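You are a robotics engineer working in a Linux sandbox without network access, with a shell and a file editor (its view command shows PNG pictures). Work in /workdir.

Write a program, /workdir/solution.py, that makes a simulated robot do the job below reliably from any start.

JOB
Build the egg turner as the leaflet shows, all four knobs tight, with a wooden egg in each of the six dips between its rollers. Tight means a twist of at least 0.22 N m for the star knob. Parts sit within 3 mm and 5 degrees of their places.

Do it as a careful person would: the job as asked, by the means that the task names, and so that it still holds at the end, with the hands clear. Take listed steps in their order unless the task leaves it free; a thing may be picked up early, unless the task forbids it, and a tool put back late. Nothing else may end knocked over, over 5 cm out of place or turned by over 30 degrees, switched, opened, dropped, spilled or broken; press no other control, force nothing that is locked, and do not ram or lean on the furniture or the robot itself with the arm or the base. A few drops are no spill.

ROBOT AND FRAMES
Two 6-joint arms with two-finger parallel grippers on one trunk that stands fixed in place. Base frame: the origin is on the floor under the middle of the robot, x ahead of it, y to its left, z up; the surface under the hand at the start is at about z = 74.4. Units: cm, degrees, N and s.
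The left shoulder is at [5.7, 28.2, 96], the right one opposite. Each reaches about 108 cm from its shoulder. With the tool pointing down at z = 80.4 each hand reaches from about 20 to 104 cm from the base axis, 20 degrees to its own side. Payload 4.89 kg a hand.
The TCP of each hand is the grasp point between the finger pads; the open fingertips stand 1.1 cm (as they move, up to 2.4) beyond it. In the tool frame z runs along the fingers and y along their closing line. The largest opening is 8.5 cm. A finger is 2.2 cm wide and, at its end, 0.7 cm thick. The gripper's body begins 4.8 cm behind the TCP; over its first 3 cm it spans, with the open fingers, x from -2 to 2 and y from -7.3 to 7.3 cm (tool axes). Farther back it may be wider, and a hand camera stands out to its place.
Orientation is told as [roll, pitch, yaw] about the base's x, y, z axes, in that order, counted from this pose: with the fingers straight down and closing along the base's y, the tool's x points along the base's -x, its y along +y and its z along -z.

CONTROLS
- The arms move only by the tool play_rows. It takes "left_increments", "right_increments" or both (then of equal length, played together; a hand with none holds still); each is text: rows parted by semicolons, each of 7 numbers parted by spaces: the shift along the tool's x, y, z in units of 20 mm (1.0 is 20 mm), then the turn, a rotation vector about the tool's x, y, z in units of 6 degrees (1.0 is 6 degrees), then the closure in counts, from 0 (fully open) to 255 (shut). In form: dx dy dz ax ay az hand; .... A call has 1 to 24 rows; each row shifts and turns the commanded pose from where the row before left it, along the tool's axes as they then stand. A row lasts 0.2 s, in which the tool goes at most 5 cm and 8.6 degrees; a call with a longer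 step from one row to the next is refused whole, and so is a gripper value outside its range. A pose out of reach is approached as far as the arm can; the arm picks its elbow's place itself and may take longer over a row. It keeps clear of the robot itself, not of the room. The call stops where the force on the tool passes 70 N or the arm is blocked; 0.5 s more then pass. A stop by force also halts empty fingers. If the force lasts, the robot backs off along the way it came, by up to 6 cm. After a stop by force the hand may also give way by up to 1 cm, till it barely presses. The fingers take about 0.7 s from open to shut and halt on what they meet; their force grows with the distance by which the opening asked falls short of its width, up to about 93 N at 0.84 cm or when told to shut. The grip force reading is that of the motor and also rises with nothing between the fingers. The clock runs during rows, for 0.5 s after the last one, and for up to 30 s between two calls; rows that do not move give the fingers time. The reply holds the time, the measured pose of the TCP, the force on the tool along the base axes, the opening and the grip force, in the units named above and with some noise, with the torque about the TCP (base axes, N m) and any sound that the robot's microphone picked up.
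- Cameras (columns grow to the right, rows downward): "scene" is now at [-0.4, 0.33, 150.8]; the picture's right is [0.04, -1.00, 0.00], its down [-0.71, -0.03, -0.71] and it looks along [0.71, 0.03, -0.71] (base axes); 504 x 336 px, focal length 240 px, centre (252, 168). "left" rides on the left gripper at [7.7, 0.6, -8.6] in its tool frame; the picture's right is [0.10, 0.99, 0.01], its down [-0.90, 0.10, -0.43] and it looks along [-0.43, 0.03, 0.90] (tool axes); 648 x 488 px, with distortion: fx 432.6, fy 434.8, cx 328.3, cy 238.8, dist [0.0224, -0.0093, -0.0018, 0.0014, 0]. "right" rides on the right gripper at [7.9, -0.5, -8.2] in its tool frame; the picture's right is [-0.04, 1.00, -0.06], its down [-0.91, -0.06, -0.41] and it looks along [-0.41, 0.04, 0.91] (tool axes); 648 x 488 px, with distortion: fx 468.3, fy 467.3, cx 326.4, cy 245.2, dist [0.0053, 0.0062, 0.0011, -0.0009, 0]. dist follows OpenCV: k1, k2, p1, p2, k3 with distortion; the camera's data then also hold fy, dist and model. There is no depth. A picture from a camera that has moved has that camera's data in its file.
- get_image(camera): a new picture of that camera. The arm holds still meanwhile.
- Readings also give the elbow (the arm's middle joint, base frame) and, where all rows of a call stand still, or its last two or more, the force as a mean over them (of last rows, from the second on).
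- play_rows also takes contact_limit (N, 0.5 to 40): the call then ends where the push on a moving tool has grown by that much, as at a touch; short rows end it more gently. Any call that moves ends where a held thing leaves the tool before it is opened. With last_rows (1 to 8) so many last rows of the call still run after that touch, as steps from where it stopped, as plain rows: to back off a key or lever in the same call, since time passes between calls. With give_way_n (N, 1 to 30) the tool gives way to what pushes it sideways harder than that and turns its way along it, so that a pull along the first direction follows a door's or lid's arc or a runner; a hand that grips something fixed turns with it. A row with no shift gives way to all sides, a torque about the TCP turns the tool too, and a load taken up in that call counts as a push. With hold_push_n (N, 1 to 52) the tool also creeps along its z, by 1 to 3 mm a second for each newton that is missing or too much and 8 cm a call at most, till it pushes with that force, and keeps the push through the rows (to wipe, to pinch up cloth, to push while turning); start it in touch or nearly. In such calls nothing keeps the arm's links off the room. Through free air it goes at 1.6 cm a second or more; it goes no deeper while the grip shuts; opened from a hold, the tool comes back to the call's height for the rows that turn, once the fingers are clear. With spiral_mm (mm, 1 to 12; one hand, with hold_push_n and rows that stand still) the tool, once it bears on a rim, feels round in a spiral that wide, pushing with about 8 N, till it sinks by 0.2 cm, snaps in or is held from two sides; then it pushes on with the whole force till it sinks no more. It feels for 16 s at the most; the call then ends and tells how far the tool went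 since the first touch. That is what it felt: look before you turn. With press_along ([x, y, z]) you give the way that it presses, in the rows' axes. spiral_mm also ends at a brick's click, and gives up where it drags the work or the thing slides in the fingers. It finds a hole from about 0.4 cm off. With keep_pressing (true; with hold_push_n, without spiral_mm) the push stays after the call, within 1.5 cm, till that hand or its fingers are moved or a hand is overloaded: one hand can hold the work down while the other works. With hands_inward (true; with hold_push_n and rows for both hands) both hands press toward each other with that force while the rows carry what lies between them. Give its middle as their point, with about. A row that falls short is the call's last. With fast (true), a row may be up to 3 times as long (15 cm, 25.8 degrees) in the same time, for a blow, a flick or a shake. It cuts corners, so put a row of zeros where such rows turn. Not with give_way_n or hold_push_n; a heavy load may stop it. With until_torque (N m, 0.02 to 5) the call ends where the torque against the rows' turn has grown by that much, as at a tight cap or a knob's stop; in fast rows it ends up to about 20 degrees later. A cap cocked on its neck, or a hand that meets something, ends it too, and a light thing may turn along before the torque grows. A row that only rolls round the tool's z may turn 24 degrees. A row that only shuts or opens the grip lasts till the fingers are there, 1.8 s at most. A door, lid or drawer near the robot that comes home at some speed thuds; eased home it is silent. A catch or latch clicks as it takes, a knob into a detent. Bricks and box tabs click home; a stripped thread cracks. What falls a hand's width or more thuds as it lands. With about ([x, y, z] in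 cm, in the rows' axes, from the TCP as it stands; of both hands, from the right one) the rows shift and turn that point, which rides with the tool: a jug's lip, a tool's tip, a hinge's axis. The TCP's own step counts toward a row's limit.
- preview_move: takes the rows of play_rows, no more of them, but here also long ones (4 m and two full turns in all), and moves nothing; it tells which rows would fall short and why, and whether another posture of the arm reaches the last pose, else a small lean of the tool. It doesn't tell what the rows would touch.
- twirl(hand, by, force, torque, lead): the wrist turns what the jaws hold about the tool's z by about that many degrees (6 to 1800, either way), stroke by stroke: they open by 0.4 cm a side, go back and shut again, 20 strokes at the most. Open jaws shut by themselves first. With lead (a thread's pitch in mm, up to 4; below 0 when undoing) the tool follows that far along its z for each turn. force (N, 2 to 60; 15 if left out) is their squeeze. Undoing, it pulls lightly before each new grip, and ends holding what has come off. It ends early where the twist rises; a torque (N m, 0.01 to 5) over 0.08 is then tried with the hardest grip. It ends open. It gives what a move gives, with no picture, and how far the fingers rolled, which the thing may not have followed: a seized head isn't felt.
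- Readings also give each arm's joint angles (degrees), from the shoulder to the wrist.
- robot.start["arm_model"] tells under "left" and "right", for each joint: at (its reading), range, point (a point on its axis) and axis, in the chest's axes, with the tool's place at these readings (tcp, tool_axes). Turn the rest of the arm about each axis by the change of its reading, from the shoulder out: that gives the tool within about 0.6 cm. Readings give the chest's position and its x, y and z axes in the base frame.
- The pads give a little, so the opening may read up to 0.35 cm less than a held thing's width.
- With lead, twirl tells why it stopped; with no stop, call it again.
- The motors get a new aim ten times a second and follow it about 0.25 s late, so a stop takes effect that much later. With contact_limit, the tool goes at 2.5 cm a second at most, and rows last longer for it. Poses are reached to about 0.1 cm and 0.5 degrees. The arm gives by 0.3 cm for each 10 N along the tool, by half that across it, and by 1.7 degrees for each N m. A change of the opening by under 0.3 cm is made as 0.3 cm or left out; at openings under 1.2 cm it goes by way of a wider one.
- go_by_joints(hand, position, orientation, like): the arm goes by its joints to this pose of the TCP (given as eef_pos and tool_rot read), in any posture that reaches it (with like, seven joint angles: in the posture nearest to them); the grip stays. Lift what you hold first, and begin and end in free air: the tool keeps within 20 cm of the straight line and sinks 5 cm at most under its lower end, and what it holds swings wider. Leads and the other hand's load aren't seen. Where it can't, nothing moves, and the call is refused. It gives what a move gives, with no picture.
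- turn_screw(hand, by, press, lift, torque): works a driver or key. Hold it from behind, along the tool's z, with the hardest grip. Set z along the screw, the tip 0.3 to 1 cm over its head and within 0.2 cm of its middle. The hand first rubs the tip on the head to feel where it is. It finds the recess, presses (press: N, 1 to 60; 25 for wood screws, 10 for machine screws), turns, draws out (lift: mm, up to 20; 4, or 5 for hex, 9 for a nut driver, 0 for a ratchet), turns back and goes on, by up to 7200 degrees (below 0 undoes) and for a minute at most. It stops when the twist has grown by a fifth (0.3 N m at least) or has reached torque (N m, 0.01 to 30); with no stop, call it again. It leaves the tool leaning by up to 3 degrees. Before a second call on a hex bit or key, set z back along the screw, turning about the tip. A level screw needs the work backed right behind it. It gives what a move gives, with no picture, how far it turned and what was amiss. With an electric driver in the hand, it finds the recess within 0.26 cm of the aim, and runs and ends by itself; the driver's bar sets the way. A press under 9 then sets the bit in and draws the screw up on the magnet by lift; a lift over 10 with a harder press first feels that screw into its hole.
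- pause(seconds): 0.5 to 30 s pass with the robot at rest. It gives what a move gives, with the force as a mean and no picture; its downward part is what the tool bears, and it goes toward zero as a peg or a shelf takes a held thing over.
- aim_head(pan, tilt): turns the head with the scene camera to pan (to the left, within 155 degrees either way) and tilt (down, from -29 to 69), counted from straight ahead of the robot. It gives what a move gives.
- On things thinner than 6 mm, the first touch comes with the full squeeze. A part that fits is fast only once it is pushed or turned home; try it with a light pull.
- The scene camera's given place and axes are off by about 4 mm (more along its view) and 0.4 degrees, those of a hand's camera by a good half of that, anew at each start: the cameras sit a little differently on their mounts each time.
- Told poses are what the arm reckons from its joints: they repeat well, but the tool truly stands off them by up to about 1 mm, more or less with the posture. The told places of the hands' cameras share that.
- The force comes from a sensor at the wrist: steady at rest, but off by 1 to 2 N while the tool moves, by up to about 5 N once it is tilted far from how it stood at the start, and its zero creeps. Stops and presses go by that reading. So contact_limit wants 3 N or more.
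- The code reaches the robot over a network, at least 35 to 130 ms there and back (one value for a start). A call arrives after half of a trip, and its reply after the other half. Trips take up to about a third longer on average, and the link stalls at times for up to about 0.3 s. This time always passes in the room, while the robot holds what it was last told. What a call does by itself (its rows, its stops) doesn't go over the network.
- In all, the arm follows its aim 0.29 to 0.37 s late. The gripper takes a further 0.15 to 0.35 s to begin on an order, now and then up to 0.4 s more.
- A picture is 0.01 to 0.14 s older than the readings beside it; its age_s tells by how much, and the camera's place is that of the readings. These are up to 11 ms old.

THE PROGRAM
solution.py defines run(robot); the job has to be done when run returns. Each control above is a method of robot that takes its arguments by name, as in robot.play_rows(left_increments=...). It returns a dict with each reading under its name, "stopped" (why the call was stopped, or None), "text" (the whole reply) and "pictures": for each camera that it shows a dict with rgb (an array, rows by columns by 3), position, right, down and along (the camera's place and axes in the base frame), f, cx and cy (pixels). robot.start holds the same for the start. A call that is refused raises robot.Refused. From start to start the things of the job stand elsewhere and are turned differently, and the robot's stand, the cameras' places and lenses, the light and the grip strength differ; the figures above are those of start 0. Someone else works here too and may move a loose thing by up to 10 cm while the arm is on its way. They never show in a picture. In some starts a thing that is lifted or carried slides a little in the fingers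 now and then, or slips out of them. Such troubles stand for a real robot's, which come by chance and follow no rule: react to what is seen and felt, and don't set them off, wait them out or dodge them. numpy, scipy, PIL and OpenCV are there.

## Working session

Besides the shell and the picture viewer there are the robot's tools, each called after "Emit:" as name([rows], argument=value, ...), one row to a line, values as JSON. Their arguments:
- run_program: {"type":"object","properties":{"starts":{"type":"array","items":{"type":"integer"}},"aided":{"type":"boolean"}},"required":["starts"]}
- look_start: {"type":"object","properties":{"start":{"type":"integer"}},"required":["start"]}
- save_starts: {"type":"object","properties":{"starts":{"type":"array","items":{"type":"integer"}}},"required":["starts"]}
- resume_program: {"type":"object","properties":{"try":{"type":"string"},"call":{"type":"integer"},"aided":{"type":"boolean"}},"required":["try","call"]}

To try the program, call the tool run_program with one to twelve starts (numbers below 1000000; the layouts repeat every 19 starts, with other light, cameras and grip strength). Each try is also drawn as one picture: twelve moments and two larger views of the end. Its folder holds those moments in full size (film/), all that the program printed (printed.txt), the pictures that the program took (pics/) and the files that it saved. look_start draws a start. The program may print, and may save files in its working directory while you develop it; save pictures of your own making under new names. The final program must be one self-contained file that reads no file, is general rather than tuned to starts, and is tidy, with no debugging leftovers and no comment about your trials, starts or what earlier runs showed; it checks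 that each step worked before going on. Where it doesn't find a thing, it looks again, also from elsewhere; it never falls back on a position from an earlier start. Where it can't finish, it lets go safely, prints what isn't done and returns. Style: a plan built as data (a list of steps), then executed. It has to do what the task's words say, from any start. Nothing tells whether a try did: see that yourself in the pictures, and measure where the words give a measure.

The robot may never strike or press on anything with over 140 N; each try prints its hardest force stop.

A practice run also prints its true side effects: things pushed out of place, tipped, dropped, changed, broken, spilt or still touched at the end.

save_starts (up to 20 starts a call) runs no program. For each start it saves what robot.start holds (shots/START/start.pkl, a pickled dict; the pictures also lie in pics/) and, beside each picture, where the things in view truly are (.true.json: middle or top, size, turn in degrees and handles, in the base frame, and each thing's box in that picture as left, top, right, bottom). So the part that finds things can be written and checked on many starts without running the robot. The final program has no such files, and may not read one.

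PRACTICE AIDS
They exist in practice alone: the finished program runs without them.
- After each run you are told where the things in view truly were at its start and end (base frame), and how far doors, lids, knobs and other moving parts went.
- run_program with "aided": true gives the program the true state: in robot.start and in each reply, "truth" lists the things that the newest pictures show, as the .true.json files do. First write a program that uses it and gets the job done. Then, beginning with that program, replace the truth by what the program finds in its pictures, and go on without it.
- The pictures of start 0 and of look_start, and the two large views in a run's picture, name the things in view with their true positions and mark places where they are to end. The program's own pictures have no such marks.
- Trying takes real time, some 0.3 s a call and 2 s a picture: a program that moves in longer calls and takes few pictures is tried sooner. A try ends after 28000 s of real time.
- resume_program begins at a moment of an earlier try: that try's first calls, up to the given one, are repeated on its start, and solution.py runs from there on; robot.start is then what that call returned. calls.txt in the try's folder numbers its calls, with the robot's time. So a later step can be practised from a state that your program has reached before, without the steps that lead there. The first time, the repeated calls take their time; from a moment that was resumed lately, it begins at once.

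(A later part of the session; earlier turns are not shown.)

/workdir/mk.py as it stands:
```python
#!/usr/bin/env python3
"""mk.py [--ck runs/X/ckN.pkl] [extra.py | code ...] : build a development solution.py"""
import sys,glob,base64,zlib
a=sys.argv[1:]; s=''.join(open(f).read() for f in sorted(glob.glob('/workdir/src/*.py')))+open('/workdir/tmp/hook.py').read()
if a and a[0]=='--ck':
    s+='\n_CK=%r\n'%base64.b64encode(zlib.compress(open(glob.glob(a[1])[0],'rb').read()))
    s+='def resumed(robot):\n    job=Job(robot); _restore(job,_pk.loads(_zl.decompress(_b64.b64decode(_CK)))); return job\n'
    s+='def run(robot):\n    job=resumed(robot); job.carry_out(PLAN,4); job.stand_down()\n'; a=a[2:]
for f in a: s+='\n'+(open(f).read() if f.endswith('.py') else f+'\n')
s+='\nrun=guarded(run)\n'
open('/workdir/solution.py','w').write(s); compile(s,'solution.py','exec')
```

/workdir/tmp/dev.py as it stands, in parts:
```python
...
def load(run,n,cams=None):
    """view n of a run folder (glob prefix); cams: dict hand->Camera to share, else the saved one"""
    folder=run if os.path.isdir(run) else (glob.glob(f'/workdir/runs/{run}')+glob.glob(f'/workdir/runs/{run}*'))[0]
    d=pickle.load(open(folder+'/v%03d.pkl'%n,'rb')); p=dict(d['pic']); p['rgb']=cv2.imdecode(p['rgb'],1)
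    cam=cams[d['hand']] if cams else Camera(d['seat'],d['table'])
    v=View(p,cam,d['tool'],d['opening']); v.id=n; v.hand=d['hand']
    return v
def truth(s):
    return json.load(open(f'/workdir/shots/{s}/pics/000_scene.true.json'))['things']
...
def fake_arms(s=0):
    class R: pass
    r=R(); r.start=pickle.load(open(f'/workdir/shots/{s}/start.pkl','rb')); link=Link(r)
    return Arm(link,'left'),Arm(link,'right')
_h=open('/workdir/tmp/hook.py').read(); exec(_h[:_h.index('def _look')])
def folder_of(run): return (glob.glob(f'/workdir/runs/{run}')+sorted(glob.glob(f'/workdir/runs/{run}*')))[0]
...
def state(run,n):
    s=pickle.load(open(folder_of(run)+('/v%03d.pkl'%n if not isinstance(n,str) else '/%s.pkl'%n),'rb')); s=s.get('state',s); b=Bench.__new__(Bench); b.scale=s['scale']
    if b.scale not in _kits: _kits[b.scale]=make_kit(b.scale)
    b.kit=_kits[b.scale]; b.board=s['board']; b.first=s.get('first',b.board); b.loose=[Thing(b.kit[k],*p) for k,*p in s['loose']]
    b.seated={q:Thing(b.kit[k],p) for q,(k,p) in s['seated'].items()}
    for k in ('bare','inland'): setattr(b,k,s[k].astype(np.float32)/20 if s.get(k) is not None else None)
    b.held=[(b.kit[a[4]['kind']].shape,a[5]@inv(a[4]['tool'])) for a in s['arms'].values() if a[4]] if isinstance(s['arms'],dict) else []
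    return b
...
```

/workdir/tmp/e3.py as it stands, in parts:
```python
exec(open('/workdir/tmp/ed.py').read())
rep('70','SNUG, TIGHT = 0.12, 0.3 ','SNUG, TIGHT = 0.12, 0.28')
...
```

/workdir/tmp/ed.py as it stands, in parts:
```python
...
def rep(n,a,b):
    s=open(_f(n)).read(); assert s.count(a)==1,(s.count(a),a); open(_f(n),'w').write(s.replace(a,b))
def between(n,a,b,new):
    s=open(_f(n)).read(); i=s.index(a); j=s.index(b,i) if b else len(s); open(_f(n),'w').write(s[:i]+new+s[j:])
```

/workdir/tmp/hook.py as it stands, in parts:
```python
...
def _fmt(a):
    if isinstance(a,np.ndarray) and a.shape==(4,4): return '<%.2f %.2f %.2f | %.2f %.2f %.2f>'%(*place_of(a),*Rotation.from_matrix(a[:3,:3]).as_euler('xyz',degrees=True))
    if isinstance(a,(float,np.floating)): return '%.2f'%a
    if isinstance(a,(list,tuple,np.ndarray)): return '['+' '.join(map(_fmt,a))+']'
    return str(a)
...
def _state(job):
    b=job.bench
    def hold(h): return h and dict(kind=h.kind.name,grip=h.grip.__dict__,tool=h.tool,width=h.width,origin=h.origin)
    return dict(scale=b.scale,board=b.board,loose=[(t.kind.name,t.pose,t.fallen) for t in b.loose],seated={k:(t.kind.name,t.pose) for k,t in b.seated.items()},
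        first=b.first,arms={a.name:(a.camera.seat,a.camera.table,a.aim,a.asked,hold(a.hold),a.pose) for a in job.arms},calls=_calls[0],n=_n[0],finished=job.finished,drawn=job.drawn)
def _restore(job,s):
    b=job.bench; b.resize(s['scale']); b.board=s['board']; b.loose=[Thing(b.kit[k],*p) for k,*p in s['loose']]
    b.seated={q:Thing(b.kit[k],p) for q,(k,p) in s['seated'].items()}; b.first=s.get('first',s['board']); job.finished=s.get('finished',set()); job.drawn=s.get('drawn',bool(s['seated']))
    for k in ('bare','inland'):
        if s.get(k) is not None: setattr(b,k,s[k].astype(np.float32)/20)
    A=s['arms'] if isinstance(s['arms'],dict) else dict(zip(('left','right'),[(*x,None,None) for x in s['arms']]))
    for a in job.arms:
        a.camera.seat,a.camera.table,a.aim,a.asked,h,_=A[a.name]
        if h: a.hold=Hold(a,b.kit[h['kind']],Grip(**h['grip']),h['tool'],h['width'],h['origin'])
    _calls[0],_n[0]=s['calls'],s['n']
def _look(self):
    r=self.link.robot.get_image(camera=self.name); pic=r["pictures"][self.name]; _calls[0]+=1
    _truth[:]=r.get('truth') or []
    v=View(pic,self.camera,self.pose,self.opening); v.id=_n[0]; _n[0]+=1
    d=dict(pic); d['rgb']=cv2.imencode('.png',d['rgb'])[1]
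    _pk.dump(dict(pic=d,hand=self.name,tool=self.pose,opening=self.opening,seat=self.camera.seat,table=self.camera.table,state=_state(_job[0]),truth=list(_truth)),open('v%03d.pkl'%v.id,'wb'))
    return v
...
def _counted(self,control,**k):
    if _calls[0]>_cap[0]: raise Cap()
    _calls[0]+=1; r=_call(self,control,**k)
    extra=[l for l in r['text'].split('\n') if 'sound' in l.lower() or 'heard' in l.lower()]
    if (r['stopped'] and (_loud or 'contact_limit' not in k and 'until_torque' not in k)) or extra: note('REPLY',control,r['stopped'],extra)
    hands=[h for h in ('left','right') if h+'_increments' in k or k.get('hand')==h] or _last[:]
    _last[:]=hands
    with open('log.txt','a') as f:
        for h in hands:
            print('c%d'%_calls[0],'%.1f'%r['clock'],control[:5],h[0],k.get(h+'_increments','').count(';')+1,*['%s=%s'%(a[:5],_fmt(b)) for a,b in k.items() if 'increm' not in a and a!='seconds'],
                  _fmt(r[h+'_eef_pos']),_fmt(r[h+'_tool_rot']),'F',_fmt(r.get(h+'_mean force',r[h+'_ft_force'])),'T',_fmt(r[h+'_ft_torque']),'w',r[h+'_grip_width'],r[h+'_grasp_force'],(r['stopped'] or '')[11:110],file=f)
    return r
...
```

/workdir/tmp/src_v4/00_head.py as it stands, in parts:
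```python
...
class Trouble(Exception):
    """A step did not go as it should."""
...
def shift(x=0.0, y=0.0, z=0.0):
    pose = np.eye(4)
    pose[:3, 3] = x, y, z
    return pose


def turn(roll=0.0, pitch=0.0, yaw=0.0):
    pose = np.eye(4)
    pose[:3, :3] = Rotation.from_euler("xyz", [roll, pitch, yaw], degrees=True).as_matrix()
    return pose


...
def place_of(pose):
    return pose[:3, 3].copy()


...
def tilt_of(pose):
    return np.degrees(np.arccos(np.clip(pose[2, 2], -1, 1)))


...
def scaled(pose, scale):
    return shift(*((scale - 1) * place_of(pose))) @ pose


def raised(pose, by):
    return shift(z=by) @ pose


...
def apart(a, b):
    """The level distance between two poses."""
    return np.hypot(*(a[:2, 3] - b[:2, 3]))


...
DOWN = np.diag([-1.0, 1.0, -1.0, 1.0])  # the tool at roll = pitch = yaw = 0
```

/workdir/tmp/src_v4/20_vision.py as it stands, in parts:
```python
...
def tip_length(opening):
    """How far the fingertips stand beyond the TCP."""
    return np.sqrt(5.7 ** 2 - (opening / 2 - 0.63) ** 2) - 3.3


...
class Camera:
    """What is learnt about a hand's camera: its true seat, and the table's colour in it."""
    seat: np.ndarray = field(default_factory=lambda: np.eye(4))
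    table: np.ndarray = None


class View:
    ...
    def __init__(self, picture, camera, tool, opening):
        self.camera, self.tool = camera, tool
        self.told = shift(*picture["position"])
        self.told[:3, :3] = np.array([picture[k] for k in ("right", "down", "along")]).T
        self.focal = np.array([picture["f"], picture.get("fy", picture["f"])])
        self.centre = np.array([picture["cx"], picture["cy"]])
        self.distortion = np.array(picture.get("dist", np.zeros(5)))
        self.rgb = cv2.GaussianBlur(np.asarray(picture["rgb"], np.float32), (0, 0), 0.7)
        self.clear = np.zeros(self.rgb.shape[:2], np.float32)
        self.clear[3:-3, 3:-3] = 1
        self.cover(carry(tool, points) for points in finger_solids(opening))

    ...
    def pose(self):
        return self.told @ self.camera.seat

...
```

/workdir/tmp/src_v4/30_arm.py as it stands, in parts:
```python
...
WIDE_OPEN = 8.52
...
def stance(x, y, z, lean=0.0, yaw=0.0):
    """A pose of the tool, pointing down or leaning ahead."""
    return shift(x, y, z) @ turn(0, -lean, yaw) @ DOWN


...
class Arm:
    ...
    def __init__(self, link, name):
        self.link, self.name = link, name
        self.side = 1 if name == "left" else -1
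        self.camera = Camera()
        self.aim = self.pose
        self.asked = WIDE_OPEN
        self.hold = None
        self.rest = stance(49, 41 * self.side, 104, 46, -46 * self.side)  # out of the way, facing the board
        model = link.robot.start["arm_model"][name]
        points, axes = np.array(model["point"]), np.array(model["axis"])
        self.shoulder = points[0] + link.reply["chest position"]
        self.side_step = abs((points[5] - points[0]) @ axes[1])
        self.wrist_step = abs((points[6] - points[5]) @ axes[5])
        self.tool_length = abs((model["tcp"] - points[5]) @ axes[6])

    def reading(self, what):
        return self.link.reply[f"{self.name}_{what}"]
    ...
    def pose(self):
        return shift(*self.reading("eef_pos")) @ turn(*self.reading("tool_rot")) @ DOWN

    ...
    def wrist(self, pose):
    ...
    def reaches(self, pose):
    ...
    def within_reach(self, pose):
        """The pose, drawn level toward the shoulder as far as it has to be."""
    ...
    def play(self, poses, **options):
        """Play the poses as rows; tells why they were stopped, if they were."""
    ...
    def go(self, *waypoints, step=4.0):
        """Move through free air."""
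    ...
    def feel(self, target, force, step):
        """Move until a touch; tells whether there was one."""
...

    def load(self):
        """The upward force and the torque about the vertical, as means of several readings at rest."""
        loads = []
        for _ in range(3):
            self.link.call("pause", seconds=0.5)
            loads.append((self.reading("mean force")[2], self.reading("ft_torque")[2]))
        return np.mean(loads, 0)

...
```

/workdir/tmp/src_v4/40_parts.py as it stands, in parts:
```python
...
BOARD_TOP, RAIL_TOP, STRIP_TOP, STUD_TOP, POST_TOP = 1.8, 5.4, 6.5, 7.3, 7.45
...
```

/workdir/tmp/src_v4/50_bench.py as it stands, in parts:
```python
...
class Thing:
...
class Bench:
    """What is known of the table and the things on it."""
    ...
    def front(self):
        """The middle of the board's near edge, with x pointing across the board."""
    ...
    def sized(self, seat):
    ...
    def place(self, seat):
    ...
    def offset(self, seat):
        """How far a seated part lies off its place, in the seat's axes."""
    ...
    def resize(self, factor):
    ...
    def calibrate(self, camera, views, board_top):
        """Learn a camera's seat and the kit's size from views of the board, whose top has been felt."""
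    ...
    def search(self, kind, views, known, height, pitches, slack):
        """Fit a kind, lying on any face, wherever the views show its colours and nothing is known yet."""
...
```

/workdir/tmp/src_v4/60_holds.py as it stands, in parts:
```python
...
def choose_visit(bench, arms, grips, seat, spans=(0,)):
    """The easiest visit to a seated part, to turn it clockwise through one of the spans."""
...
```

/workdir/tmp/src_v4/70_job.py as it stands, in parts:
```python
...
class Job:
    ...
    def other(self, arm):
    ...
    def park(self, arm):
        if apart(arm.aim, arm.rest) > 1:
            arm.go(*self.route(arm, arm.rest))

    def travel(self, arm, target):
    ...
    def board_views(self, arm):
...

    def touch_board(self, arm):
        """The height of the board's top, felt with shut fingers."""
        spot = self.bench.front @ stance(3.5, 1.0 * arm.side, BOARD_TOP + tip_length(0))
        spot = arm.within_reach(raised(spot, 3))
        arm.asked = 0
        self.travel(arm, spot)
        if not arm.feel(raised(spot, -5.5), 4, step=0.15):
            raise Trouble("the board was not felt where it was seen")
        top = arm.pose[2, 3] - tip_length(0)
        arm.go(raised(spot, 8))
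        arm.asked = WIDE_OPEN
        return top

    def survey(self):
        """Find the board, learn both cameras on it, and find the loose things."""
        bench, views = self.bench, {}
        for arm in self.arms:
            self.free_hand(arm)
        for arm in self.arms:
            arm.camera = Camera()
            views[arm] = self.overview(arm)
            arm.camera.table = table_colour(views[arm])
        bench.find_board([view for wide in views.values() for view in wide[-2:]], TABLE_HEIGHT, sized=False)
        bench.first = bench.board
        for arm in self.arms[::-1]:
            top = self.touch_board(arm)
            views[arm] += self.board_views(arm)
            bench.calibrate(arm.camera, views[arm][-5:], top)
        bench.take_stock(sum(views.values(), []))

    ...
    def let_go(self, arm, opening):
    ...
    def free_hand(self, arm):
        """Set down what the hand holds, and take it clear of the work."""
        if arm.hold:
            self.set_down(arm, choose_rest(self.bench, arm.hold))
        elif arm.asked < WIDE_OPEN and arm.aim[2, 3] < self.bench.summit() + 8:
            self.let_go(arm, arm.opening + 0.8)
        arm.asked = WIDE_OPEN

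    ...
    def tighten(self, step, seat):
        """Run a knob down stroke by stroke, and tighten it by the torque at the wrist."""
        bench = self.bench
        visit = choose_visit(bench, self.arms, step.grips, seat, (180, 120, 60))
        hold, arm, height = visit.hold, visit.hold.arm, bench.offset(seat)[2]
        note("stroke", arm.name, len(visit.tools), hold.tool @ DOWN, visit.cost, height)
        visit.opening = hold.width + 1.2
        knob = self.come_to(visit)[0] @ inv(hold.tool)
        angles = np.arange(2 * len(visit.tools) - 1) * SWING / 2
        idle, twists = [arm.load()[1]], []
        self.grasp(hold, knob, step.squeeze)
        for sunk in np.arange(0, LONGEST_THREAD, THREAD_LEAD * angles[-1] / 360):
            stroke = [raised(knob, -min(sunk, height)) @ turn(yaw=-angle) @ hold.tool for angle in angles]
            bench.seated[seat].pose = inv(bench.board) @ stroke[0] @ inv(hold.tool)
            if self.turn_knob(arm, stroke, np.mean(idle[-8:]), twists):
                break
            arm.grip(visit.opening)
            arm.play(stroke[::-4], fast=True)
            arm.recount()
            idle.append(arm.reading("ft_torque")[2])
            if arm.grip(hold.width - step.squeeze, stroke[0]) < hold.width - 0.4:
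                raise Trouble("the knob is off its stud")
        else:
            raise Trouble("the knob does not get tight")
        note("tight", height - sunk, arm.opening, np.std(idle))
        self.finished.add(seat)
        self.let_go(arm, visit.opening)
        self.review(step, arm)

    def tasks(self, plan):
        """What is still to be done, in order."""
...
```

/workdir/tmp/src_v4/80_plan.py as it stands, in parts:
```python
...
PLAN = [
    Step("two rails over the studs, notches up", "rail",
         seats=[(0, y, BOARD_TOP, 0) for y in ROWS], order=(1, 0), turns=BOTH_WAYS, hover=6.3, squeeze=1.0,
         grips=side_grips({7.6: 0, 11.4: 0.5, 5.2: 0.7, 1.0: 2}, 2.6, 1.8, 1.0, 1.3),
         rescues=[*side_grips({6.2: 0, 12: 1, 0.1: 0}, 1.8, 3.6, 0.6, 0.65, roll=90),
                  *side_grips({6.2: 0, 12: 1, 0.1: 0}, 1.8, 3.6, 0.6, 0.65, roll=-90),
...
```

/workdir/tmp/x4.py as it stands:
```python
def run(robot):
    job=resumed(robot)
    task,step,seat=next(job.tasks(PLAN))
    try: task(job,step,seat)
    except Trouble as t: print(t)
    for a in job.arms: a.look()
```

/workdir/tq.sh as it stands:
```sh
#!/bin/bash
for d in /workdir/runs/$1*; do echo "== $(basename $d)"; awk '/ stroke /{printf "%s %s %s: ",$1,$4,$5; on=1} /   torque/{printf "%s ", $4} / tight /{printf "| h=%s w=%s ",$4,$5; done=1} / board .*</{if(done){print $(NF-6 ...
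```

```bash
cd /workdir && cat > tmp/u2.py <<'E'
exec(open('/workdir/tmp/dev.py').read())
for s in [95, 96, 97, 99, 102, 103, 104, 105, 106, 107, 111, 112]:
    T=truth(s); b=[t for t in T if 'board' in t['name']][0]
    if s==99:
        for t in T:
            if 'knob' in t['name'] or 'board' in t['name']: print({k:v for k,v in t.items() if k!='box'})
    run=f'031_start{s}'
    L=[l for l in open(folder_of(run)+'/log.txt') if 'conta=4' in l and 'changed' in l][:2]
    z=[float(re.search(r'\[(\S+) (\S+) (\S+)\]',l).group(3))-tip_length(0) for l in L]
    f=[re.search(r'F \[(\S+) (\S+) (\S+)\]',l).group(3) for l in L]
    b1,b2=state(run,11),state(run,14); S=pickle.load(open(folder_of(run)+'/v014.pkl','rb'))['state']
    print(s,{k:v for k,v in b.items() if k not in('box','name')})
    print('   touch',_fmt(z),f,'L',_fmt(b1.board),'%.4f'%b1.scale,'R',_fmt(b2.board),'%.4f'%b2.scale)
    print('   seats',_fmt(S['arms']['left'][0]),_fmt(S['arms']['right'][0]))
E
python3 tmp/u2.py
```

```text
95 {'centre': [85.4, 1.0, 78.0], 'size': [31.1, 22.1, 7.2], 'yaw': -97.0, 'tilt': 0, 'foot_top_z': [74.4, 81.6]}
   touch [76.23 76.17] ['0.90', '0.50'] L <85.39 1.00 74.49 | 0.00 0.00 -96.73> 0.9708 R <85.42 1.01 74.43 | 0.00 0.00 -96.73> 0.9697
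   seats <0.02 0.24 0.01 | 0.00 0.01 -0.41> <0.32 -0.12 -0.06 | 0.09 -0.32 -0.15>
96 {'centre': [87.7, 3.0, 77.5], 'size': [30.3, 21.6, 7.0], 'yaw': -97.0, 'tilt': 0, 'foot_top_z': [74.0, 81.0]}
   touch [75.69 75.73] ['-0.10', '0.90'] L <87.67 3.00 73.99 | 0.00 0.00 -97.12> 0.9454 R <87.69 3.01 74.03 | 0.00 0.00 -97.09> 0.9473
   seats <0.09 -0.01 -0.12 | 0.08 0.03 0.02> <-0.24 0.25 0.01 | 0.18 0.25 0.07>
97 {'centre': [86.2, 7.9, 77.9], 'size': [33.5, 23.9, 7.7], 'yaw': 97.0, 'tilt': 0, 'foot_top_z': [74.0, 81.7]}
   touch [75.90 75.93] ['1.00', '0.80'] L <86.22 7.85 74.02 | 0.00 0.00 97.03> 1.0471 R <86.24 7.82 74.05 | 0.00 0.00 96.96> 1.0459
   seats <-0.20 -0.08 0.16 | 0.02 0.29 -0.27> <0.05 0.04 -0.31 | -0.12 -0.21 -0.08>
{'name': 'turner base board', 'centre': [86.7, 13.0, 77.5], 'size': [33.3, 23.7, 7.7], 'yaw': -88.0, 'tilt': 0, 'foot_top_z': [73.7, 81.4]}
99 {'centre': [86.7, 13.0, 77.5], 'size': [33.3, 23.7, 7.7], 'yaw': -88.0, 'tilt': 0, 'foot_top_z': [73.7, 81.4]}
   touch [75.48 75.68] ['0.70', '0.30'] L <86.60 13.08 73.62 | 0.00 0.00 -87.73> 1.0375 R <86.78 13.03 73.81 | 0.00 0.00 -87.76> 1.0402
   seats <-0.14 -0.24 -0.05 | 0.20 0.07 0.10> <-0.09 -0.06 0.30 | 0.12 0.19 -0.09>
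102 {'centre': [84.5, 3.0, 76.9], 'size': [30.4, 21.7, 7.0], 'yaw': 87.0, 'tilt': 0, 'foot_top_z': [73.4, 80.4]}
   touch [75.11 75.06] ['0.10', '0.80'] L <84.55 3.08 73.40 | 0.00 0.00 87.32> 0.9511 R <84.42 3.02 73.35 | 0.00 0.00 87.33> 0.9503
   seats <0.14 0.25 0.28 | 0.44 0.07 0.24> <0.02 -0.19 -0.31 | -0.31 -0.06 -0.09>
103 {'centre': [84.7, 9.3, 77.9], 'size': [33.1, 23.6, 7.7], 'yaw': -92.0, 'tilt': 0, 'foot_top_z': [74.1, 81.7]}
   touch [75.92 75.98] ['0.90', '1.10'] L <84.74 9.35 74.06 | 0.00 0.00 -92.33> 1.0343 R <84.78 9.33 74.12 | 0.00 0.00 -92.33> 1.0344
   seats <0.07 0.13 -0.57 | 0.02 -0.03 0.01> <-0.12 -0.01 0.29 | -0.13 0.04 0.21>
104 {'centre': [88.1, 13.1, 77.1], 'size': [32.1, 22.9, 7.4], 'yaw': -88.0, 'tilt': 0, 'foot_top_z': [73.4, 80.8]}
   touch [75.22 75.21] ['1.70', '1.60'] L <88.05 12.92 73.42 | 0.00 0.00 -88.00> 1.0043 R <88.12 12.98 73.41 | 0.00 0.00 -88.04> 1.0052
   seats <-0.25 0.21 -0.13 | 0.30 -0.08 -0.02> <-0.04 -0.12 -0.32 | -0.17 -0.10 0.08>
105 {'centre': [90.3, 5.1, 77.4], 'size': [29.7, 21.2, 6.9], 'yaw': -88.0, 'tilt': 0, 'foot_top_z': [74.0, 80.9]}
   touch [75.67 75.63] ['1.40', '1.60'] L <90.31 5.24 74.00 | 0.00 0.00 -88.07> 0.9292 R <90.28 5.18 73.97 | 0.00 0.00 -88.21> 0.9268
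   seats <-0.26 -0.05 -0.29 | 0.10 0.31 -0.01> <-0.02 0.05 0.15 | 0.06 -0.14 0.04>
106 {'centre': [85.9, 2.1, 76.8], 'size': [31.1, 22.2, 7.2], 'yaw': -85.0, 'tilt': 0, 'foot_top_z': [73.2, 80.4]}
   touch [75.08 75.03] ['1.20', '1.30'] L <85.88 2.11 73.34 | 0.00 0.00 -84.89> 0.9704 R <85.91 2.09 73.28 | 0.00 0.00 -84.96> 0.9749
   seats <-0.03 0.31 0.27 | 0.09 0.05 -0.03> <0.10 -0.18 -0.28 | -0.06 -0.18 -0.09>
107 {'centre': [92.4, 1.3, 76.7], 'size': [30.6, 21.8, 7.1], 'yaw': -88.0, 'tilt': 0, 'foot_top_z': [73.1, 80.2]}
   touch [74.90 74.79] ['-0.20', '1.00'] L <92.41 1.37 73.18 | 0.00 0.00 -88.34> 0.9572 R <92.36 1.37 73.08 | 0.00 0.00 -88.27> 0.9520
   seats <-0.01 0.08 -0.31 | -0.01 0.18 0.02> <0.01 -0.05 0.16 | 0.01 0.09 -0.10>
111 {'centre': [84.5, 5.2, 76.8], 'size': [31.8, 22.7, 7.4], 'yaw': -93.0, 'tilt': 0, 'foot_top_z': [73.1, 80.4]}
   touch [74.97 74.93] ['-0.80', '1.10'] L <84.56 5.27 73.18 | 0.00 0.00 -92.66> 0.9978 R <84.46 5.27 73.14 | 0.00 0.00 -92.81> 0.9963
   seats <-0.11 0.33 0.19 | 0.19 0.26 -0.13> <-0.02 0.20 -0.30 | -0.07 0.05 -0.03>
112 {'centre': [84.9, 4.7, 78.3], 'size': [33.3, 23.7, 7.7], 'yaw': -94.0, 'tilt': 0, 'foot_top_z': [74.4, 82.1]}
   touch [76.31 76.36] ['0.70', '0.80'] L <84.93 4.81 74.44 | 0.00 0.00 -94.38> 1.0408 R <84.96 4.73 74.49 | 0.00 0.00 -94.41> 1.0402
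   seats <-0.14 0.14 0.12 | -0.10 0.18 -0.25> <0.17 0.07 0.19 | -0.10 0.29 -0.09>
```

```bash
cd /workdir && cat > tmp/e1.py <<'E'
exec(open('/workdir/tmp/ed.py').read())
rep(20,'''    """What is learnt about a hand's camera: its true seat, and the table's colour in it."""
    seat: np.ndarray = field(default_factory=lambda: np.eye(4))
    table: np.ndarray = None
''','''    """What is learnt about a hand's camera."""
    seat: np.ndarray = field(default_factory=shift)  # its true pose, counted from the told one
    bias: np.ndarray = field(default_factory=shift)  # brings its arm's readings in line with the other arm's
    table: np.ndarray = None                         # the table's colour in it
''')
rep(20,'''        self.camera, self.tool = camera, tool
''','''        self.camera = camera
''')
rep(20,"return self.told @ self.camera.seat","return self.camera.bias @ self.told @ self.camera.seat")
rep(30,'''        return shift(*self.reading("eef_pos")) @''','''        return self.camera.bias @ shift(*self.reading("eef_pos")) @''')
rep(30,'''        self.hold = None
        self.rest''','''        self.hold = None
        self.pressing = False
        self.rest''')
rep(30,'''    def load(self):''','''    def press(self, force):
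        """Push along the tool, and keep the push while the other arm works."""
        self.pressing = True
        self.play([self.aim] * 5, hold_push_n=force, keep_pressing=True)

    def load(self):''')
rep(70,'''        if apart(arm.aim, arm.rest) > 1:
''','''        if apart(arm.aim, arm.rest) > 1 and not arm.pressing:
''')
between(70,"    def touch_board(self, arm):","    def survey",'''    def touch_board(self, arm, x, y):
        """Set shut fingers on the board, x from its front and y to the arm's side. Gives the height of its top."""
        spot = self.bench.front @ scaled(stance(x, y * arm.side, BOARD_TOP), self.bench.scale)
        spot = arm.within_reach(raised(spot, tip_length(0) + 3))
        arm.asked = 0
        self.travel(arm, spot)
        if not arm.feel(raised(spot, -5.5), 4, step=0.15):
            raise Trouble("the board was not felt where it was seen")
        return arm.pose[2, 3] - tip_length(0)

''')
rep(70,'''        bench, views = self.bench, {}
''','''        bench, views, boards = self.bench, {}, {}
''')
rep(70,'''            top = self.touch_board(arm)
            views[arm] += self.board_views(arm)
            bench.calibrate(arm.camera, views[arm][-5:], top)
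''','''            top = self.touch_board(arm, 3.5, 1.0)
            self.free_hand(arm)
            views[arm] += self.board_views(arm)
            bench.calibrate(arm.camera, views[arm][-5:], top)
            boards[arm] = bench.board
        for arm in self.arms:
            arm.camera.bias = shift(*place_of(bench.board - boards[arm]))
            arm.aim = arm.camera.bias @ arm.aim
''')
rep(70,'''        elif arm.asked < WIDE_OPEN and arm.aim''','''        elif arm.asked == 0:
            arm.pressing = False
            arm.go(raised(arm.aim, 11), step=1.5)
        elif arm.asked < WIDE_OPEN and arm.aim''')
rep(70,'''        """Run a knob down stroke by stroke, and tighten it by the torque at the wrist."""
        bench = self.bench
        visit = choose_visit(bench, self.arms, step.grips, seat, (180, 120, 60))
        hold, arm, height = visit.hold, visit.hold.arm, bench.offset(seat)[2]
        note("stroke", arm.name, len(visit.tools), hold.tool @ DOWN, visit.cost, height)
''','''        """Run a knob down and tighten it by the torque at the wrist, while the other hand holds the board down."""
        bench = self.bench
        arm = max(self.arms, key=lambda arm: arm.side * (bench.place(seat) - bench.board)[1, 3])
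        visit = choose_visit(bench, [arm], step.grips, seat, (180, 120, 60))
        hold, helper, height = visit.hold, self.other(arm), bench.offset(seat)[2]
        note("stroke", arm.name, len(visit.tools), hold.tool @ DOWN, visit.cost, height)
        self.touch_board(helper, 10.5, 14.5)
        helper.press(15)
''')
rep(70,'''        self.finished.add(seat)
        self.let_go(arm, visit.opening)
''','''        self.finished.add(seat)
        self.let_go(arm, visit.opening)
        self.free_hand(helper)
''')
E
python3 tmp/e1.py && grep -n "view\.tool\|\.tool\b" src/20_vision.py src/50_bench.py | head
python3 - <<'E'
s=open('/workdir/tmp/hook.py').read()
s=s.replace("finished=job.finished,drawn=job.drawn)","finished=job.finished,drawn=job.drawn,bias={a.name:a.camera.bias for a in job.arms})")
s=s.replace("        if h: a.hold=","        a.camera.bias=s.get('bias',{}).get(a.name,np.eye(4))\n        if h: a.hold=")
s=s.replace("seat=self.camera.seat,table","seat=self.camera.seat,bias=self.camera.bias,table")
s=s.replace("'w',r[h+'_grip_width'],r[h+'_grasp_force'],","'w',r[h+'_grip_width'],r[h+'_grasp_force'],*['other '+_fmt(a.reading('ft_force')) for a in _job[0].arms if a.pressing and a.name!=h],")
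open('/workdir/tmp/hook.py','w').write(s)
s=open('/workdir/tmp/dev.py').read()
s=s.replace("Camera(d['seat'],d['table'])","Camera(d['seat'],d.get('bias',np.eye(4)),d['table'])").replace("v.id=n; v.hand","v.id=n; v.tool=d['tool']; v.hand")
open('/workdir/tmp/dev.py','w').write(s)
E
cat > tmp/u3.py <<'E'
exec(open('/workdir/tmp/dev.py').read())
note=lambda *a:None
arms=fake_arms(0)
for L in range(19):
    try: T=truth(L)
    except Exception: print(L,'none'); continue
    t=[t for t in T if 'board' in t['name']][0]; out=[]
    for draw_ in (0,3):
        b=Bench(); b.resize(1.06); b.board=shift(t['centre'][0]-draw_,t['centre'][1],73.3)@turn(yaw=t['yaw']); b.first=shift(draw_)@b.board
        for st in PLAN[:4]:
            for seat in st.seats: b.seated[seat]=Thing(b.kit[st.kind],b.sized(seat))
        for seat in PLAN[3].seats:
            arm=max(arms,key=lambda a:a.side*(b.place(seat)-b.board)[1,3])
            try: v=choose_visit(b,[arm],PLAN[3].grips,seat,(180,120,60)); out.append('%s%d/%d/%.1f'%(arm.name[0],len(v.tools),tilt_of(v.tools[0]@DOWN)+.5,v.cost))
            except Trouble: out.append('XX')
        out.append(str([a.reaches(raised(b.front@scaled(stance(10.5,14.5*a.side,1.8),b.scale),2.4)) and 1 for a in arms]))
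    print(L,t['centre'][:2],t['yaw'],*out)
E
python3 tmp/u3.py
```

```text
0 [85.4, 1.0] -97.0 l25/0/-1.8 l9/18/0.1 r25/0/-1.8 r25/0/-1.4 [1, 1] l25/0/-1.8 l25/0/-1.3 r25/0/-1.8 r25/0/-1.5 [1, 1]
1 [87.7, 3.0] -97.0 l25/0/-1.7 l9/18/0.2 r25/0/-1.8 r17/12/-0.6 [1, 1] l25/0/-1.8 l17/6/-0.8 r25/0/-1.8 r25/0/-1.4 [1, 1]
2 [86.2, 7.9] 97.0 r9/30/1.6 r25/6/-1.6 l17/12/-0.3 l25/0/-1.8 [1, 1] r9/18/0.2 r25/6/-1.7 l25/0/-1.4 l25/0/-1.8 [1, 1]
3 [85.2, 6.9] 97.0 r9/30/1.5 r25/6/-1.7 l17/12/-0.3 l25/0/-1.8 [1, 1] r9/18/0.1 r25/6/-1.7 l25/0/-1.4 l25/0/-1.8 [1, 1]
4 [86.7, 13.0] -88.0 l25/0/-1.8 l25/6/-1.3 r25/6/-1.7 r9/30/0.8 [1, 1] l25/0/-1.8 l25/0/-1.5 r25/6/-1.7 r17/24/0.0 [1, 1]
5 [88.2, 1.5] -87.0 l25/0/-1.8 l17/12/-0.6 r25/6/-1.7 r9/18/0.1 [1, 1] l25/0/-1.8 l25/0/-1.4 r25/0/-1.8 r17/18/-0.3 [1, 1]
6 [86.2, 2.7] -93.0 l25/0/-1.8 l17/12/-0.5 r25/0/-1.8 r17/12/-0.6 [1, 1] l25/0/-1.8 l25/0/-1.3 r25/0/-1.8 r25/0/-1.4 [1, 1]
7 [84.5, 3.0] 87.0 r9/18/0.3 r25/6/-1.8 l9/30/0.8 l25/0/-1.8 [1, 1] r25/0/-0.9 r25/0/-1.8 l17/12/-0.6 l25/0/-1.8 [1, 1]
8 [84.7, 9.3] -92.0 l25/0/-1.8 l25/12/-1.1 r25/6/-1.8 r17/18/-0.3 [1, 1] l25/0/-1.8 l25/0/-1.4 r25/0/-1.8 r25/0/-1.4 [1, 1]
9 [88.1, 13.0] -88.0 l25/0/-1.8 l25/6/-1.3 r25/6/-1.6 r9/36/1.3 [1, 1] l25/0/-1.8 l25/0/-1.5 r25/6/-1.7 r9/24/0.4 [1, 1]
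10 [90.3, 5.1] -88.0 l25/0/-1.7 l9/12/-0.0 r25/6/-1.7 r9/24/0.5 [1, 1] l25/0/-1.8 l17/6/-0.8 r25/6/-1.7 r9/18/0.1 [1, 1]
11 [85.9, 2.1] -85.0 l25/0/-1.8 l25/0/-1.3 r25/0/-1.8 r9/18/0.1 [1, 1] l25/0/-1.8 l25/0/-1.5 r25/0/-1.8 r17/6/-0.7 [1, 1]
12 [92.4, 1.3] -88.0 l25/0/-1.6 l9/24/0.5 r25/6/-1.6 r9/30/0.8 [1, 1] l25/0/-1.7 l17/24/-0.1 r25/6/-1.7 r9/18/0.1 [1, 1]
13 [89.3, 5.1] -93.0 l25/6/-1.7 l9/12/-0.0 r25/6/-1.7 r9/18/0.1 [1, 1] l25/0/-1.8 l17/6/-0.8 r25/0/-1.8 r17/12/-0.6 [1, 1]
14 [81.2, 3.6] 98.0 r9/36/2.1 r25/0/-1.8 l17/12/-0.7 l25/0/-1.8 [1, 1] r9/18/0.0 r25/0/-1.8 l25/0/-1.4 l25/0/-1.8 [1, 1]
15 [94.1, 5.0] -85.0 l25/0/-1.6 l9/24/0.5 r25/6/-1.6 r9/42/4.1 [1, np.False_] l25/0/-1.7 l17/24/-0.1 r25/6/-1.6 r9/30/0.9 [1, 1]
16 [84.5, 5.2] -93.0 l25/0/-1.8 l17/12/-0.6 r25/0/-1.8 r17/6/-0.7 [1, 1] l25/0/-1.8 l25/0/-1.4 r25/0/-1.8 r25/0/-1.5 [1, 1]
17 [84.9, 4.7] -94.0 l25/0/-1.8 l17/12/-0.3 r25/0/-1.8 r17/6/-0.7 [1, 1] l25/0/-1.8 l25/0/-1.4 r25/0/-1.8 r25/0/-1.5 [1, 1]
18 [88.9, 4.9] -85.0 l25/0/-1.8 l17/6/-0.8 r25/6/-1.7 r9/24/0.4 [1, 1] l25/0/-1.8 l25/0/-1.4 r25/6/-1.7 r9/12/-0.1 [1, 1]
```

```bash
cd /workdir && sed -i 's/self.touch_board(helper, 10.5, 14.5)/self.touch_board(helper, 10, 14.5)/' src/70_job.py && ./mk.py --ck runs/031_start95/ck284.pkl tmp/x4.py
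```

```text
(no output)
```

Emit:
resume_program(try="031_start95", call=284)

```text
start 95: the program ran to its end; ended at 737 s after 116 calls; force stops 0; side effects: none; picture: runs/033_start95/film.png
truly, at the start (base frame, cm): turner base board middle [85.4, 1.0, 78.0], turned -97.0 degrees; notched rail middle [83.2, 50.5, 76.1], turned -17.0 degrees; blue keeper strip middle [89.8, 33.1, 74.9], turned 1.0 degrees; notched rail middle [77.3, 38.6, 76.1], turned 16.0 degrees; blue keeper strip middle [83.9, 26.0, 74.9], turned -6.0 degrees; red push bar middle [85.2, 21.0, 76.0], turned -10.0 degrees; beech roller middle [80.7, -21.3, 77.1], turned -73.0 degrees; beech roller middle [82.6, -27.3, 77.1], turned -73.0 degrees; beech roller middle [84.4, -33.2, 77.1], turned -73.0 degrees; beech roller middle [86.2, -39.2, 77.1], turned -73.0 degrees; white wooden egg middle [64.5, 15.0, 76.9], turned 110.0 degrees; white wooden egg middle [64.4, 9.1, 76.9], turned 89.0 degrees; white wooden egg middle [64.3, 3.1, 76.9], turned -66.0 degrees; white wooden egg middle [64.1, -3.0, 76.9], turned -96.0 degrees; white wooden egg middle [64.0, -9.0, 76.9], turned 109.0 degrees; white wooden egg middle [63.8, -15.0, 76.9], turned -88.0 degrees
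truly, at the end (base frame, cm): turner base board middle [81.7, 2.0, 78.0], turned -96.0 degrees; notched rail middle [88.4, 1.3, 77.9], turned -96.0 degrees; blue keeper strip middle [72.3, 2.9, 80.2], turned 84.0 degrees; notched rail middle [72.3, 3.0, 77.9], turned -96.0 degrees; blue keeper strip middle [88.4, 1.4, 80.2], turned -96.0 degrees; red push bar middle [85.2, 21.0, 76.0], turned -10.0 degrees; beech roller middle [82.2, 10.9, 79.0], turned -96.0 degrees; beech roller middle [81.2, -1.0, 79.0], turned -96.0 degrees; beech roller middle [81.8, 5.0, 79.0], turned -96.0 degrees; beech roller middle [80.7, -7.0, 79.0], turned -96.0 degrees; white wooden egg middle [64.5, 15.0, 76.9], turned 110.0 degrees; white wooden egg middle [64.4, 9.1, 76.9], turned 89.0 degrees; white wooden egg middle [64.3, 3.1, 76.9], turned -66.0 degrees; white wooden egg middle [64.1, -3.0, 76.9], turned -96.0 degrees; white wooden egg middle [64.0, -9.0, 76.9], turned 109.0 degrees; white wooden egg middle [63.8, -15.0, 76.9], turned -88.0 degrees
```

```bash
cd /workdir; cut -c1-140 runs/033_start95/printed.txt | grep -v "^ *$" | grep -v torque; ./tq.sh 033; sed 's/0\././g' runs/033_start95/log.txt | cut -c1-175 | awk 'NR<20 || (NR>34 && NR<110 && !/pause/)'
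```

```text
c284 v86 == CHECKPOINT tighten knob clock 499.60 18:22
c284 v86 stroke left 25 <0.00 0.00 3.46 | 0.00 0.00 0.00> -1.42 0.64
c291 v88 board 0.82 0.79 118 <-0.03 -0.01 0.00 | 0.00 0.00 0.06>
c297 v88 width 2.52 2.57
c391 v88 tight 0.04 2.52 0.01
c395 v88 OFF COURSE right <-0.03 -0.02 0.81 | 0.20 -0.30 0.00> [69.95 [12.44 -0.25 -0.12 -18.94]]
c398 v89 board 0.93 0.89 177 <-0.07 -0.01 0.00 | 0.00 0.00 0.17>
c398 v89    seat roller [-9.30 -1.40] True 0.96 111 <-0.10 -0.01 0.04 | 0.00 0.77 0.22>
c398 v89    seat roller [-3.10 -1.40] True 0.91 117 <0.01 0.05 0.06 | 0.00 0.41 0.09>
c398 v89    seat roller [3.10 -1.40] True 0.94 117 <0.05 -0.02 0.05 | 0.00 0.73 -0.08>
c398 v89    seat roller [9.30 -1.40] True 0.93 120 <0.23 -0.01 0.03 | -0.00 1.03 -0.52>
== 033_start95
c284 left 25: stop -.05 .09 -.16 -.06 stop .29 -.20 -.13 .42 .27 .27 .31 | h=.04 w=2.52 <-.07 -.01 .17>
c285 505.2 play_ l 13 [48.99 4.94 103.92] [.00 -46.30 -46.10] F [-.10 .20 -2.30] T [-.18 -.18 -.08] w 8.48 .0 
c286 509.7 play_ r 14 [78.89 -12.24 81.37] [-.20 .30 -6.60] F [.00 -.40 .60] T [.05 -.01 -.01] w .0 5.7 
c287 514.7 play_ r 24 conta=4 [78.87 -12.27 78.54] [-.20 .20 -6.50] F [-.20 -.50 1.20] T [.07 -.06 .00] w .0 5.4 row 22 (right hand): the force on the tool changed by as much 
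c288 516.4 play_ r 5 hold_=15 keep_=True [78.86 -12.27 78.54] [-.20 .10 -6.50] F [-4.24 -1.90 12.64] T [.06 .03 .00] w .0 83.3 
c289 52.9 play_ l 18 [89.70 13.99 95.77] [-.20 .30 52.90] F [-.50 .30 1.00] T [-.04 -.11 -.04] w 8.48 .0 other [-5.10 -1.70 14.50] 
c292 523.3 play_ l 7 [89.69 14.15 87.83] [-.10 .00 52.90] F [.20 .20 1.10] T [-.02 .01 -.02] w 3.72 .1 other [-4.90 -2.10 14.90] 
c293 524.5 pause l 1 [89.69 14.15 87.84] [-.10 .00 52.90] F [.09 .25 1.18] T [-.04 .01 -.02] w 3.72 .1 other [-4.70 -1.90 14.40] 
c294 525.5 pause l 1 [89.69 14.15 87.84] [-.10 .00 52.90] F [.10 .27 1.16] T [-.02 .03 -.02] w 3.72 .2 other [-4.60 -2.30 14.50] 
c295 526.5 pause l 1 [89.69 14.15 87.84] [-.10 .00 52.90] F [.09 .24 1.17] T [-.04 .00 -.02] w 3.72 .7 other [-4.90 -2.00 14.80] 
c296 529.0 play_ l 9 conta=6 [89.65 14.15 84.91] [-.10 .00 52.90] F [.00 .10 .90] T [-.01 -.03 -.02] w 3.72 .1 other [-4.60 -2.10 14.60] 
c297 53.5 play_ l 1 [89.72 14.16 84.82] [-.10 .00 52.90] F [1.57 -.16 .91] T [-.03 -.03 -.04] w 2.52 8.2 other [-5.20 -2.00 14.90] 
c298 536.0 play_ l 24 until=.12 [89.58 14.04 84.77] [-.10 .00 -127.00] F [-2.40 -1.40 .80] T [-.05 .01 .01] w 2.52 81.0 other [-3.90 -.50 14.50] 
c299 537.7 play_ l 1 [89.61 14.05 84.76] [.00 .10 -127.00] F [.54 -.06 .40] T [-.04 .00 -.03] w 3.76 .0 other [-3.80 -.40 14.30] 
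c300 541.0 play_ l 13 fast=True [89.67 14.13 84.86] [-.10 -.10 53.00] F [.20 .50 .80] T [-.07 .02 -.02] w 3.76 .0 other [-3.50 -.70 14.20] 
c301 542.5 play_ l 1 [89.66 14.12 84.83] [-.10 -.10 53.10] F [-2.00 -.40 .90] T [-.02 .03 -.02] w 2.52 75.3 other [-3.70 -.70 14.20] 
c302 548.0 play_ l 24 until=.12 [89.65 14.08 84.80] [-.20 -.10 -127.20] F [-2.60 -2.30 .60] T [-.02 -.02 -.01] w 2.52 75.4 other [-3.60 -.60 14.30] 
c303 549.3 play_ l 1 [89.72 14.11 84.82] [-.10 -.10 -127.20] F [-.85 -.88 .48] T [.02 -.02 -.02] w 3.76 .0 other [-3.70 -.80 14.50] 
c304 552.6 play_ l 13 fast=True [89.70 14.13 84.84] [-.10 -.10 52.80] F [-.10 .10 .70] T [-.01 -.01 -.02] w 3.76 .1 other [-3.60 -.50 14.40] 
c305 554.3 play_ l 1 [89.69 14.13 84.83] [-.10 -.10 52.80] F [-1.49 .17 .75] T [.02 -.02 -.04] w 2.52 75.7 other [-3.50 -.60 14.30] 
c321 602.7 play_ l 1 [89.72 14.17 84.59] [.00 .00 52.80] F [-1.28 .49 1.00] T [.02 .01 -.02] w 2.52 75.2 other [-3.30 -.60 14.10] 
c322 608.2 play_ l 24 until=.12 [89.61 14.04 84.54] [.00 .00 -127.30] F [-1.20 -2.50 2.90] T [.03 .04 -.01] w 2.52 75.2 other [-3.30 -.40 14.30] 
c323 609.5 play_ l 1 [89.75 14.18 84.54] [.00 .00 -127.30] F [-.99 -.81 1.67] T [.02 .03 -.03] w 3.76 .2 other [-3.50 -.90 14.30] 
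c324 612.8 play_ l 13 fast=True [89.74 14.20 84.54] [.00 .00 52.90] F [.30 -.10 .80] T [.03 .02 -.02] w 3.76 .0 other [-3.50 -.80 14.40] 
c325 615.1 play_ l 1 [89.73 14.19 84.50] [.00 .00 52.90] F [1.39 -.30 1.15] T [-.01 .02 -.02] w 2.52 92.3 other [-3.80 -.80 14.60] 
c326 62.6 play_ l 24 until=.12 [89.61 14.05 84.47] [.00 .10 -127.30] F [-5.40 -1.80 1.50] T [.00 -.11 -.02] w 2.52 91.3 other [-3.00 -.40 14.00] 
c327 622.4 play_ l 1 [89.61 14.07 84.47] [.00 .10 -127.40] F [.74 -.22 1.46] T [.01 -.01 -.03] w 3.76 .5 other [-3.40 -.60 14.40] 
c328 625.6 play_ l 13 fast=True [89.69 14.17 84.55] [-.10 -.20 52.90] F [-.10 .20 .90] T [.00 .01 -.05] w 3.76 .5 other [-3.30 -.70 14.20] 
c329 627.1 play_ l 1 [89.72 14.19 84.51] [.40 .20 52.90] F [-2.20 .80 1.60] T [.04 .05 -.02] w 2.52 75.1 other [-3.30 -.60 14.20] 
c330 632.6 play_ l 24 until=.12 [89.60 14.05 84.44] [.20 .20 -127.00] F [-7.70 -.40 2.30] T [-.04 -.29 -.01] w 2.52 75.6 other [-2.30 -.40 13.60] 
c331 634.4 play_ l 1 [89.62 14.06 84.39] [.30 .20 -127.10] F [-.04 -.01 1.27] T [.07 .06 -.02] w 3.76 .0 other [-3.20 -.40 14.10] 
c332 637.6 play_ l 13 fast=True [89.75 14.18 84.41] [.00 .00 52.90] F [.20 -.30 .60] T [.05 .03 -.02] w 3.76 .2 other [-3.00 -.60 14.00] 
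c333 639.8 play_ l 1 [89.71 14.17 84.43] [.00 .00 52.90] F [1.34 -.64 .85] T [.06 .07 -.01] w 2.52 92.5 other [-3.30 -.50 14.30] 
c334 645.3 play_ l 24 until=.12 [89.66 14.07 84.38] [.00 .10 -127.50] F [-1.70 -2.50 3.40] T [.07 -.08 .00] w 2.52 92.4 other [-2.80 -.50 14.10] 
c335 646.5 play_ l 1 [89.71 14.17 84.42] [.00 .10 -127.00] F [-.45 -.99 1.64] T [.04 -.01 .00] w 3.76 .1 other [-2.90 -.60 14.30] 
c336 649.9 play_ l 13 fast=True [89.71 14.15 84.37] [-.10 -.10 52.70] F [-.20 -.10 .90] T [.02 -.05 -.02] w 3.76 .1 other [-3.30 -.60 14.70] 
c337 651.4 play_ l 1 [89.73 14.15 84.40] [-.10 -.10 52.70] F [-.40 .06 .92] T [.04 -.01 -.02] w 2.52 75.9 other [-2.90 -.50 13.90] 
c338 656.9 play_ l 24 until=.12 [89.65 14.06 84.38] [-.10 -.10 -127.40] F [-1.00 -2.40 3.30] T [.07 .04 -.02] w 2.52 75.1 other [-2.70 -.30 13.80] 
c339 658.2 play_ l 1 [89.75 14.16 84.32] [-.10 .00 -127.20] F [-.27 -.86 1.86] T [.02 -.02 -.03] w 3.76 .1 other [-3.10 -.30 14.10] 
c340 661.5 play_ l 13 fast=True [89.73 14.19 84.28] [.00 .00 52.80] F [.00 .00 .80] T [-.01 .00 -.03] w 3.76 .0 other [-3.00 -.40 13.70] 
c341 663.6 play_ l 1 [89.71 14.17 84.35] [-.10 .00 52.80] F [-1.10 -.22 1.69] T [.02 .00 -.03] w 2.52 92.5 other [-2.50 -.40 13.70] 
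c342 669.1 play_ l 24 until=.12 [89.63 14.07 84.31] [-.10 .10 -127.40] F [-1.40 -2.40 3.40] T [.03 -.06 -.02] w 2.52 92.7 other [-2.70 -.40 13.80] 
c343 67.4 play_ l 1 [89.69 14.18 84.23] [-.10 .10 -126.90] F [-.26 -1.00 1.60] T [.05 -.01 -.04] w 3.76 .4 other [-3.00 -.60 13.80] 
c344 673.7 play_ l 13 fast=True [89.71 14.14 84.32] [.10 -.20 53.00] F [.10 -.10 .70] T [.00 .00 -.03] w 3.76 .2 other [-2.90 -.40 14.20] 
c345 675.2 play_ l 1 [89.68 14.15 84.27] [.10 -.20 53.00] F [-1.44 .14 .76] T [-.02 -.03 -.03] w 2.52 76.4 other [-2.90 -.40 14.10] 
c346 677.4 play_ l 24 until=.12 [89.71 14.15 84.23] [.10 -.20 4.50] F [-1.50 3.50 2.10] T [-1.17 .17 -.13] w 2.52 76.5 other [-1.70 .30 16.10] row 9 (left hand): the torque gr
c347 678.3 play_ l 1 [89.75 14.12 84.23] [.00 -.10 1.10] F [-.50 -7.30 .70] T [.49 -.48 -.08] w 2.52 76.0 other [-1.80 .30 16.00] 
c351 682.3 play_ l 1 [89.72 14.15 84.22] [.00 .00 -2.80] F [-3.30 -.90 2.70] T [-1.45 .02 .12] w 2.52 76.0 other [-2.30 .20 16.70] 
c355 686.4 play_ l 1 [89.75 14.11 84.21] [.00 .20 -6.50] F [-3.10 .80 2.80] T [-1.33 .40 .17] w 2.52 76.7 other [-1.40 -.90 16.40] 
c359 69.4 play_ l 1 [89.76 14.11 84.22] [-.10 .20 -1.10] F [2.40 -4.10 .90] T [1.24 -.43 -.13] w 2.52 76.6 other [-.60 .00 15.50] 
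c363 694.6 play_ l 16 until=.12 [89.72 14.11 84.20] [-.20 .00 -14.30] F [-1.00 -5.10 .60] T [.57 -.55 -.41] w 2.52 76.5 other [-1.70 -.60 16.50] row 3 (left hand): the torque 
c364 695.5 play_ l 1 [89.72 14.11 84.20] [-.20 -.20 -16.90] F [-4.80 -4.20 .80] T [-.56 -.35 .00] w 2.52 75.9 other [-1.20 -.70 16.20] 
c368 699.5 play_ l 1 [89.75 14.14 84.19] [-.30 .10 -2.40] F [-5.20 -8.90 1.00] T [.43 -.36 .02] w 2.52 76.0 other [-.70 .40 16.30] 
c372 703.5 play_ l 1 [89.74 14.16 84.20] [-.30 .20 -24.20] F [-3.40 -3.30 .90] T [-.79 -.04 .09] w 2.52 75.9 other [-.40 .40 15.90] 
c376 707.6 play_ l 1 [89.73 14.20 84.18] [-.20 .20 -27.60] F [-1.00 2.10 1.10] T [-.73 .20 .47] w 2.52 76.0 other [1.00 1.50 14.70] 
c380 711.6 play_ l 1 [89.71 14.23 84.18] [-.20 .10 -31.50] F [-6.90 -1.20 3.00] T [-.65 -.42 .24] w 2.52 76.5 other [-.20 1.90 15.80] 
c384 715.6 play_ l 1 [89.72 14.26 84.18] [-.30 .10 -35.20] F [-5.60 -1.00 3.40] T [-.65 -.08 .38] w 2.52 76.5 other [-1.20 2.10 16.30] 
c388 719.7 play_ l 1 [89.73 14.23 84.19] [.10 .20 -38.80] F [1.30 2.50 1.10] T [-.45 1.17 .70] w 2.52 76.2 other [-.40 1.70 15.20] 
c392 724.3 play_ l 1 [89.77 14.23 84.21] [-.10 .30 -39.50] F [-.41 -.05 .43] T [.04 .00 -.04] w 3.76 .0 other [-.60 2.00 15.40] 
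c393 725.8 play_ l 4 [89.70 14.17 88.24] [.00 .10 -4.00] F [-.10 .20 .50] T [-.03 -.02 -.03] w 3.76 .1 other [-.60 1.80 14.60] 
c394 727.3 play_ l 4 [89.74 14.18 93.28] [.00 .00 -4.10] F [.10 -.40 .40] T [.06 .01 -.03] w 8.52 .1 other [-.80 2.10 14.90] 
c395 729.6 play_ r 8 [78.89 -12.30 88.73] [-.40 -.10 -6.50] F [-.30 -.50 .40] T [.06 -.02 .00] w .0 5.6 
```

```bash
cd /workdir && cat > tmp/x5.py <<'E'
def run(robot):
    job=resumed(robot)
    task,step,seat=next(job.tasks(PLAN))
    step.squeeze=0.42
    try: task(job,step,seat)
    except Trouble as t: print(t)
E
./mk.py --ck runs/031_start95/ck284.pkl tmp/x5.py
```

```text
(no output)
```

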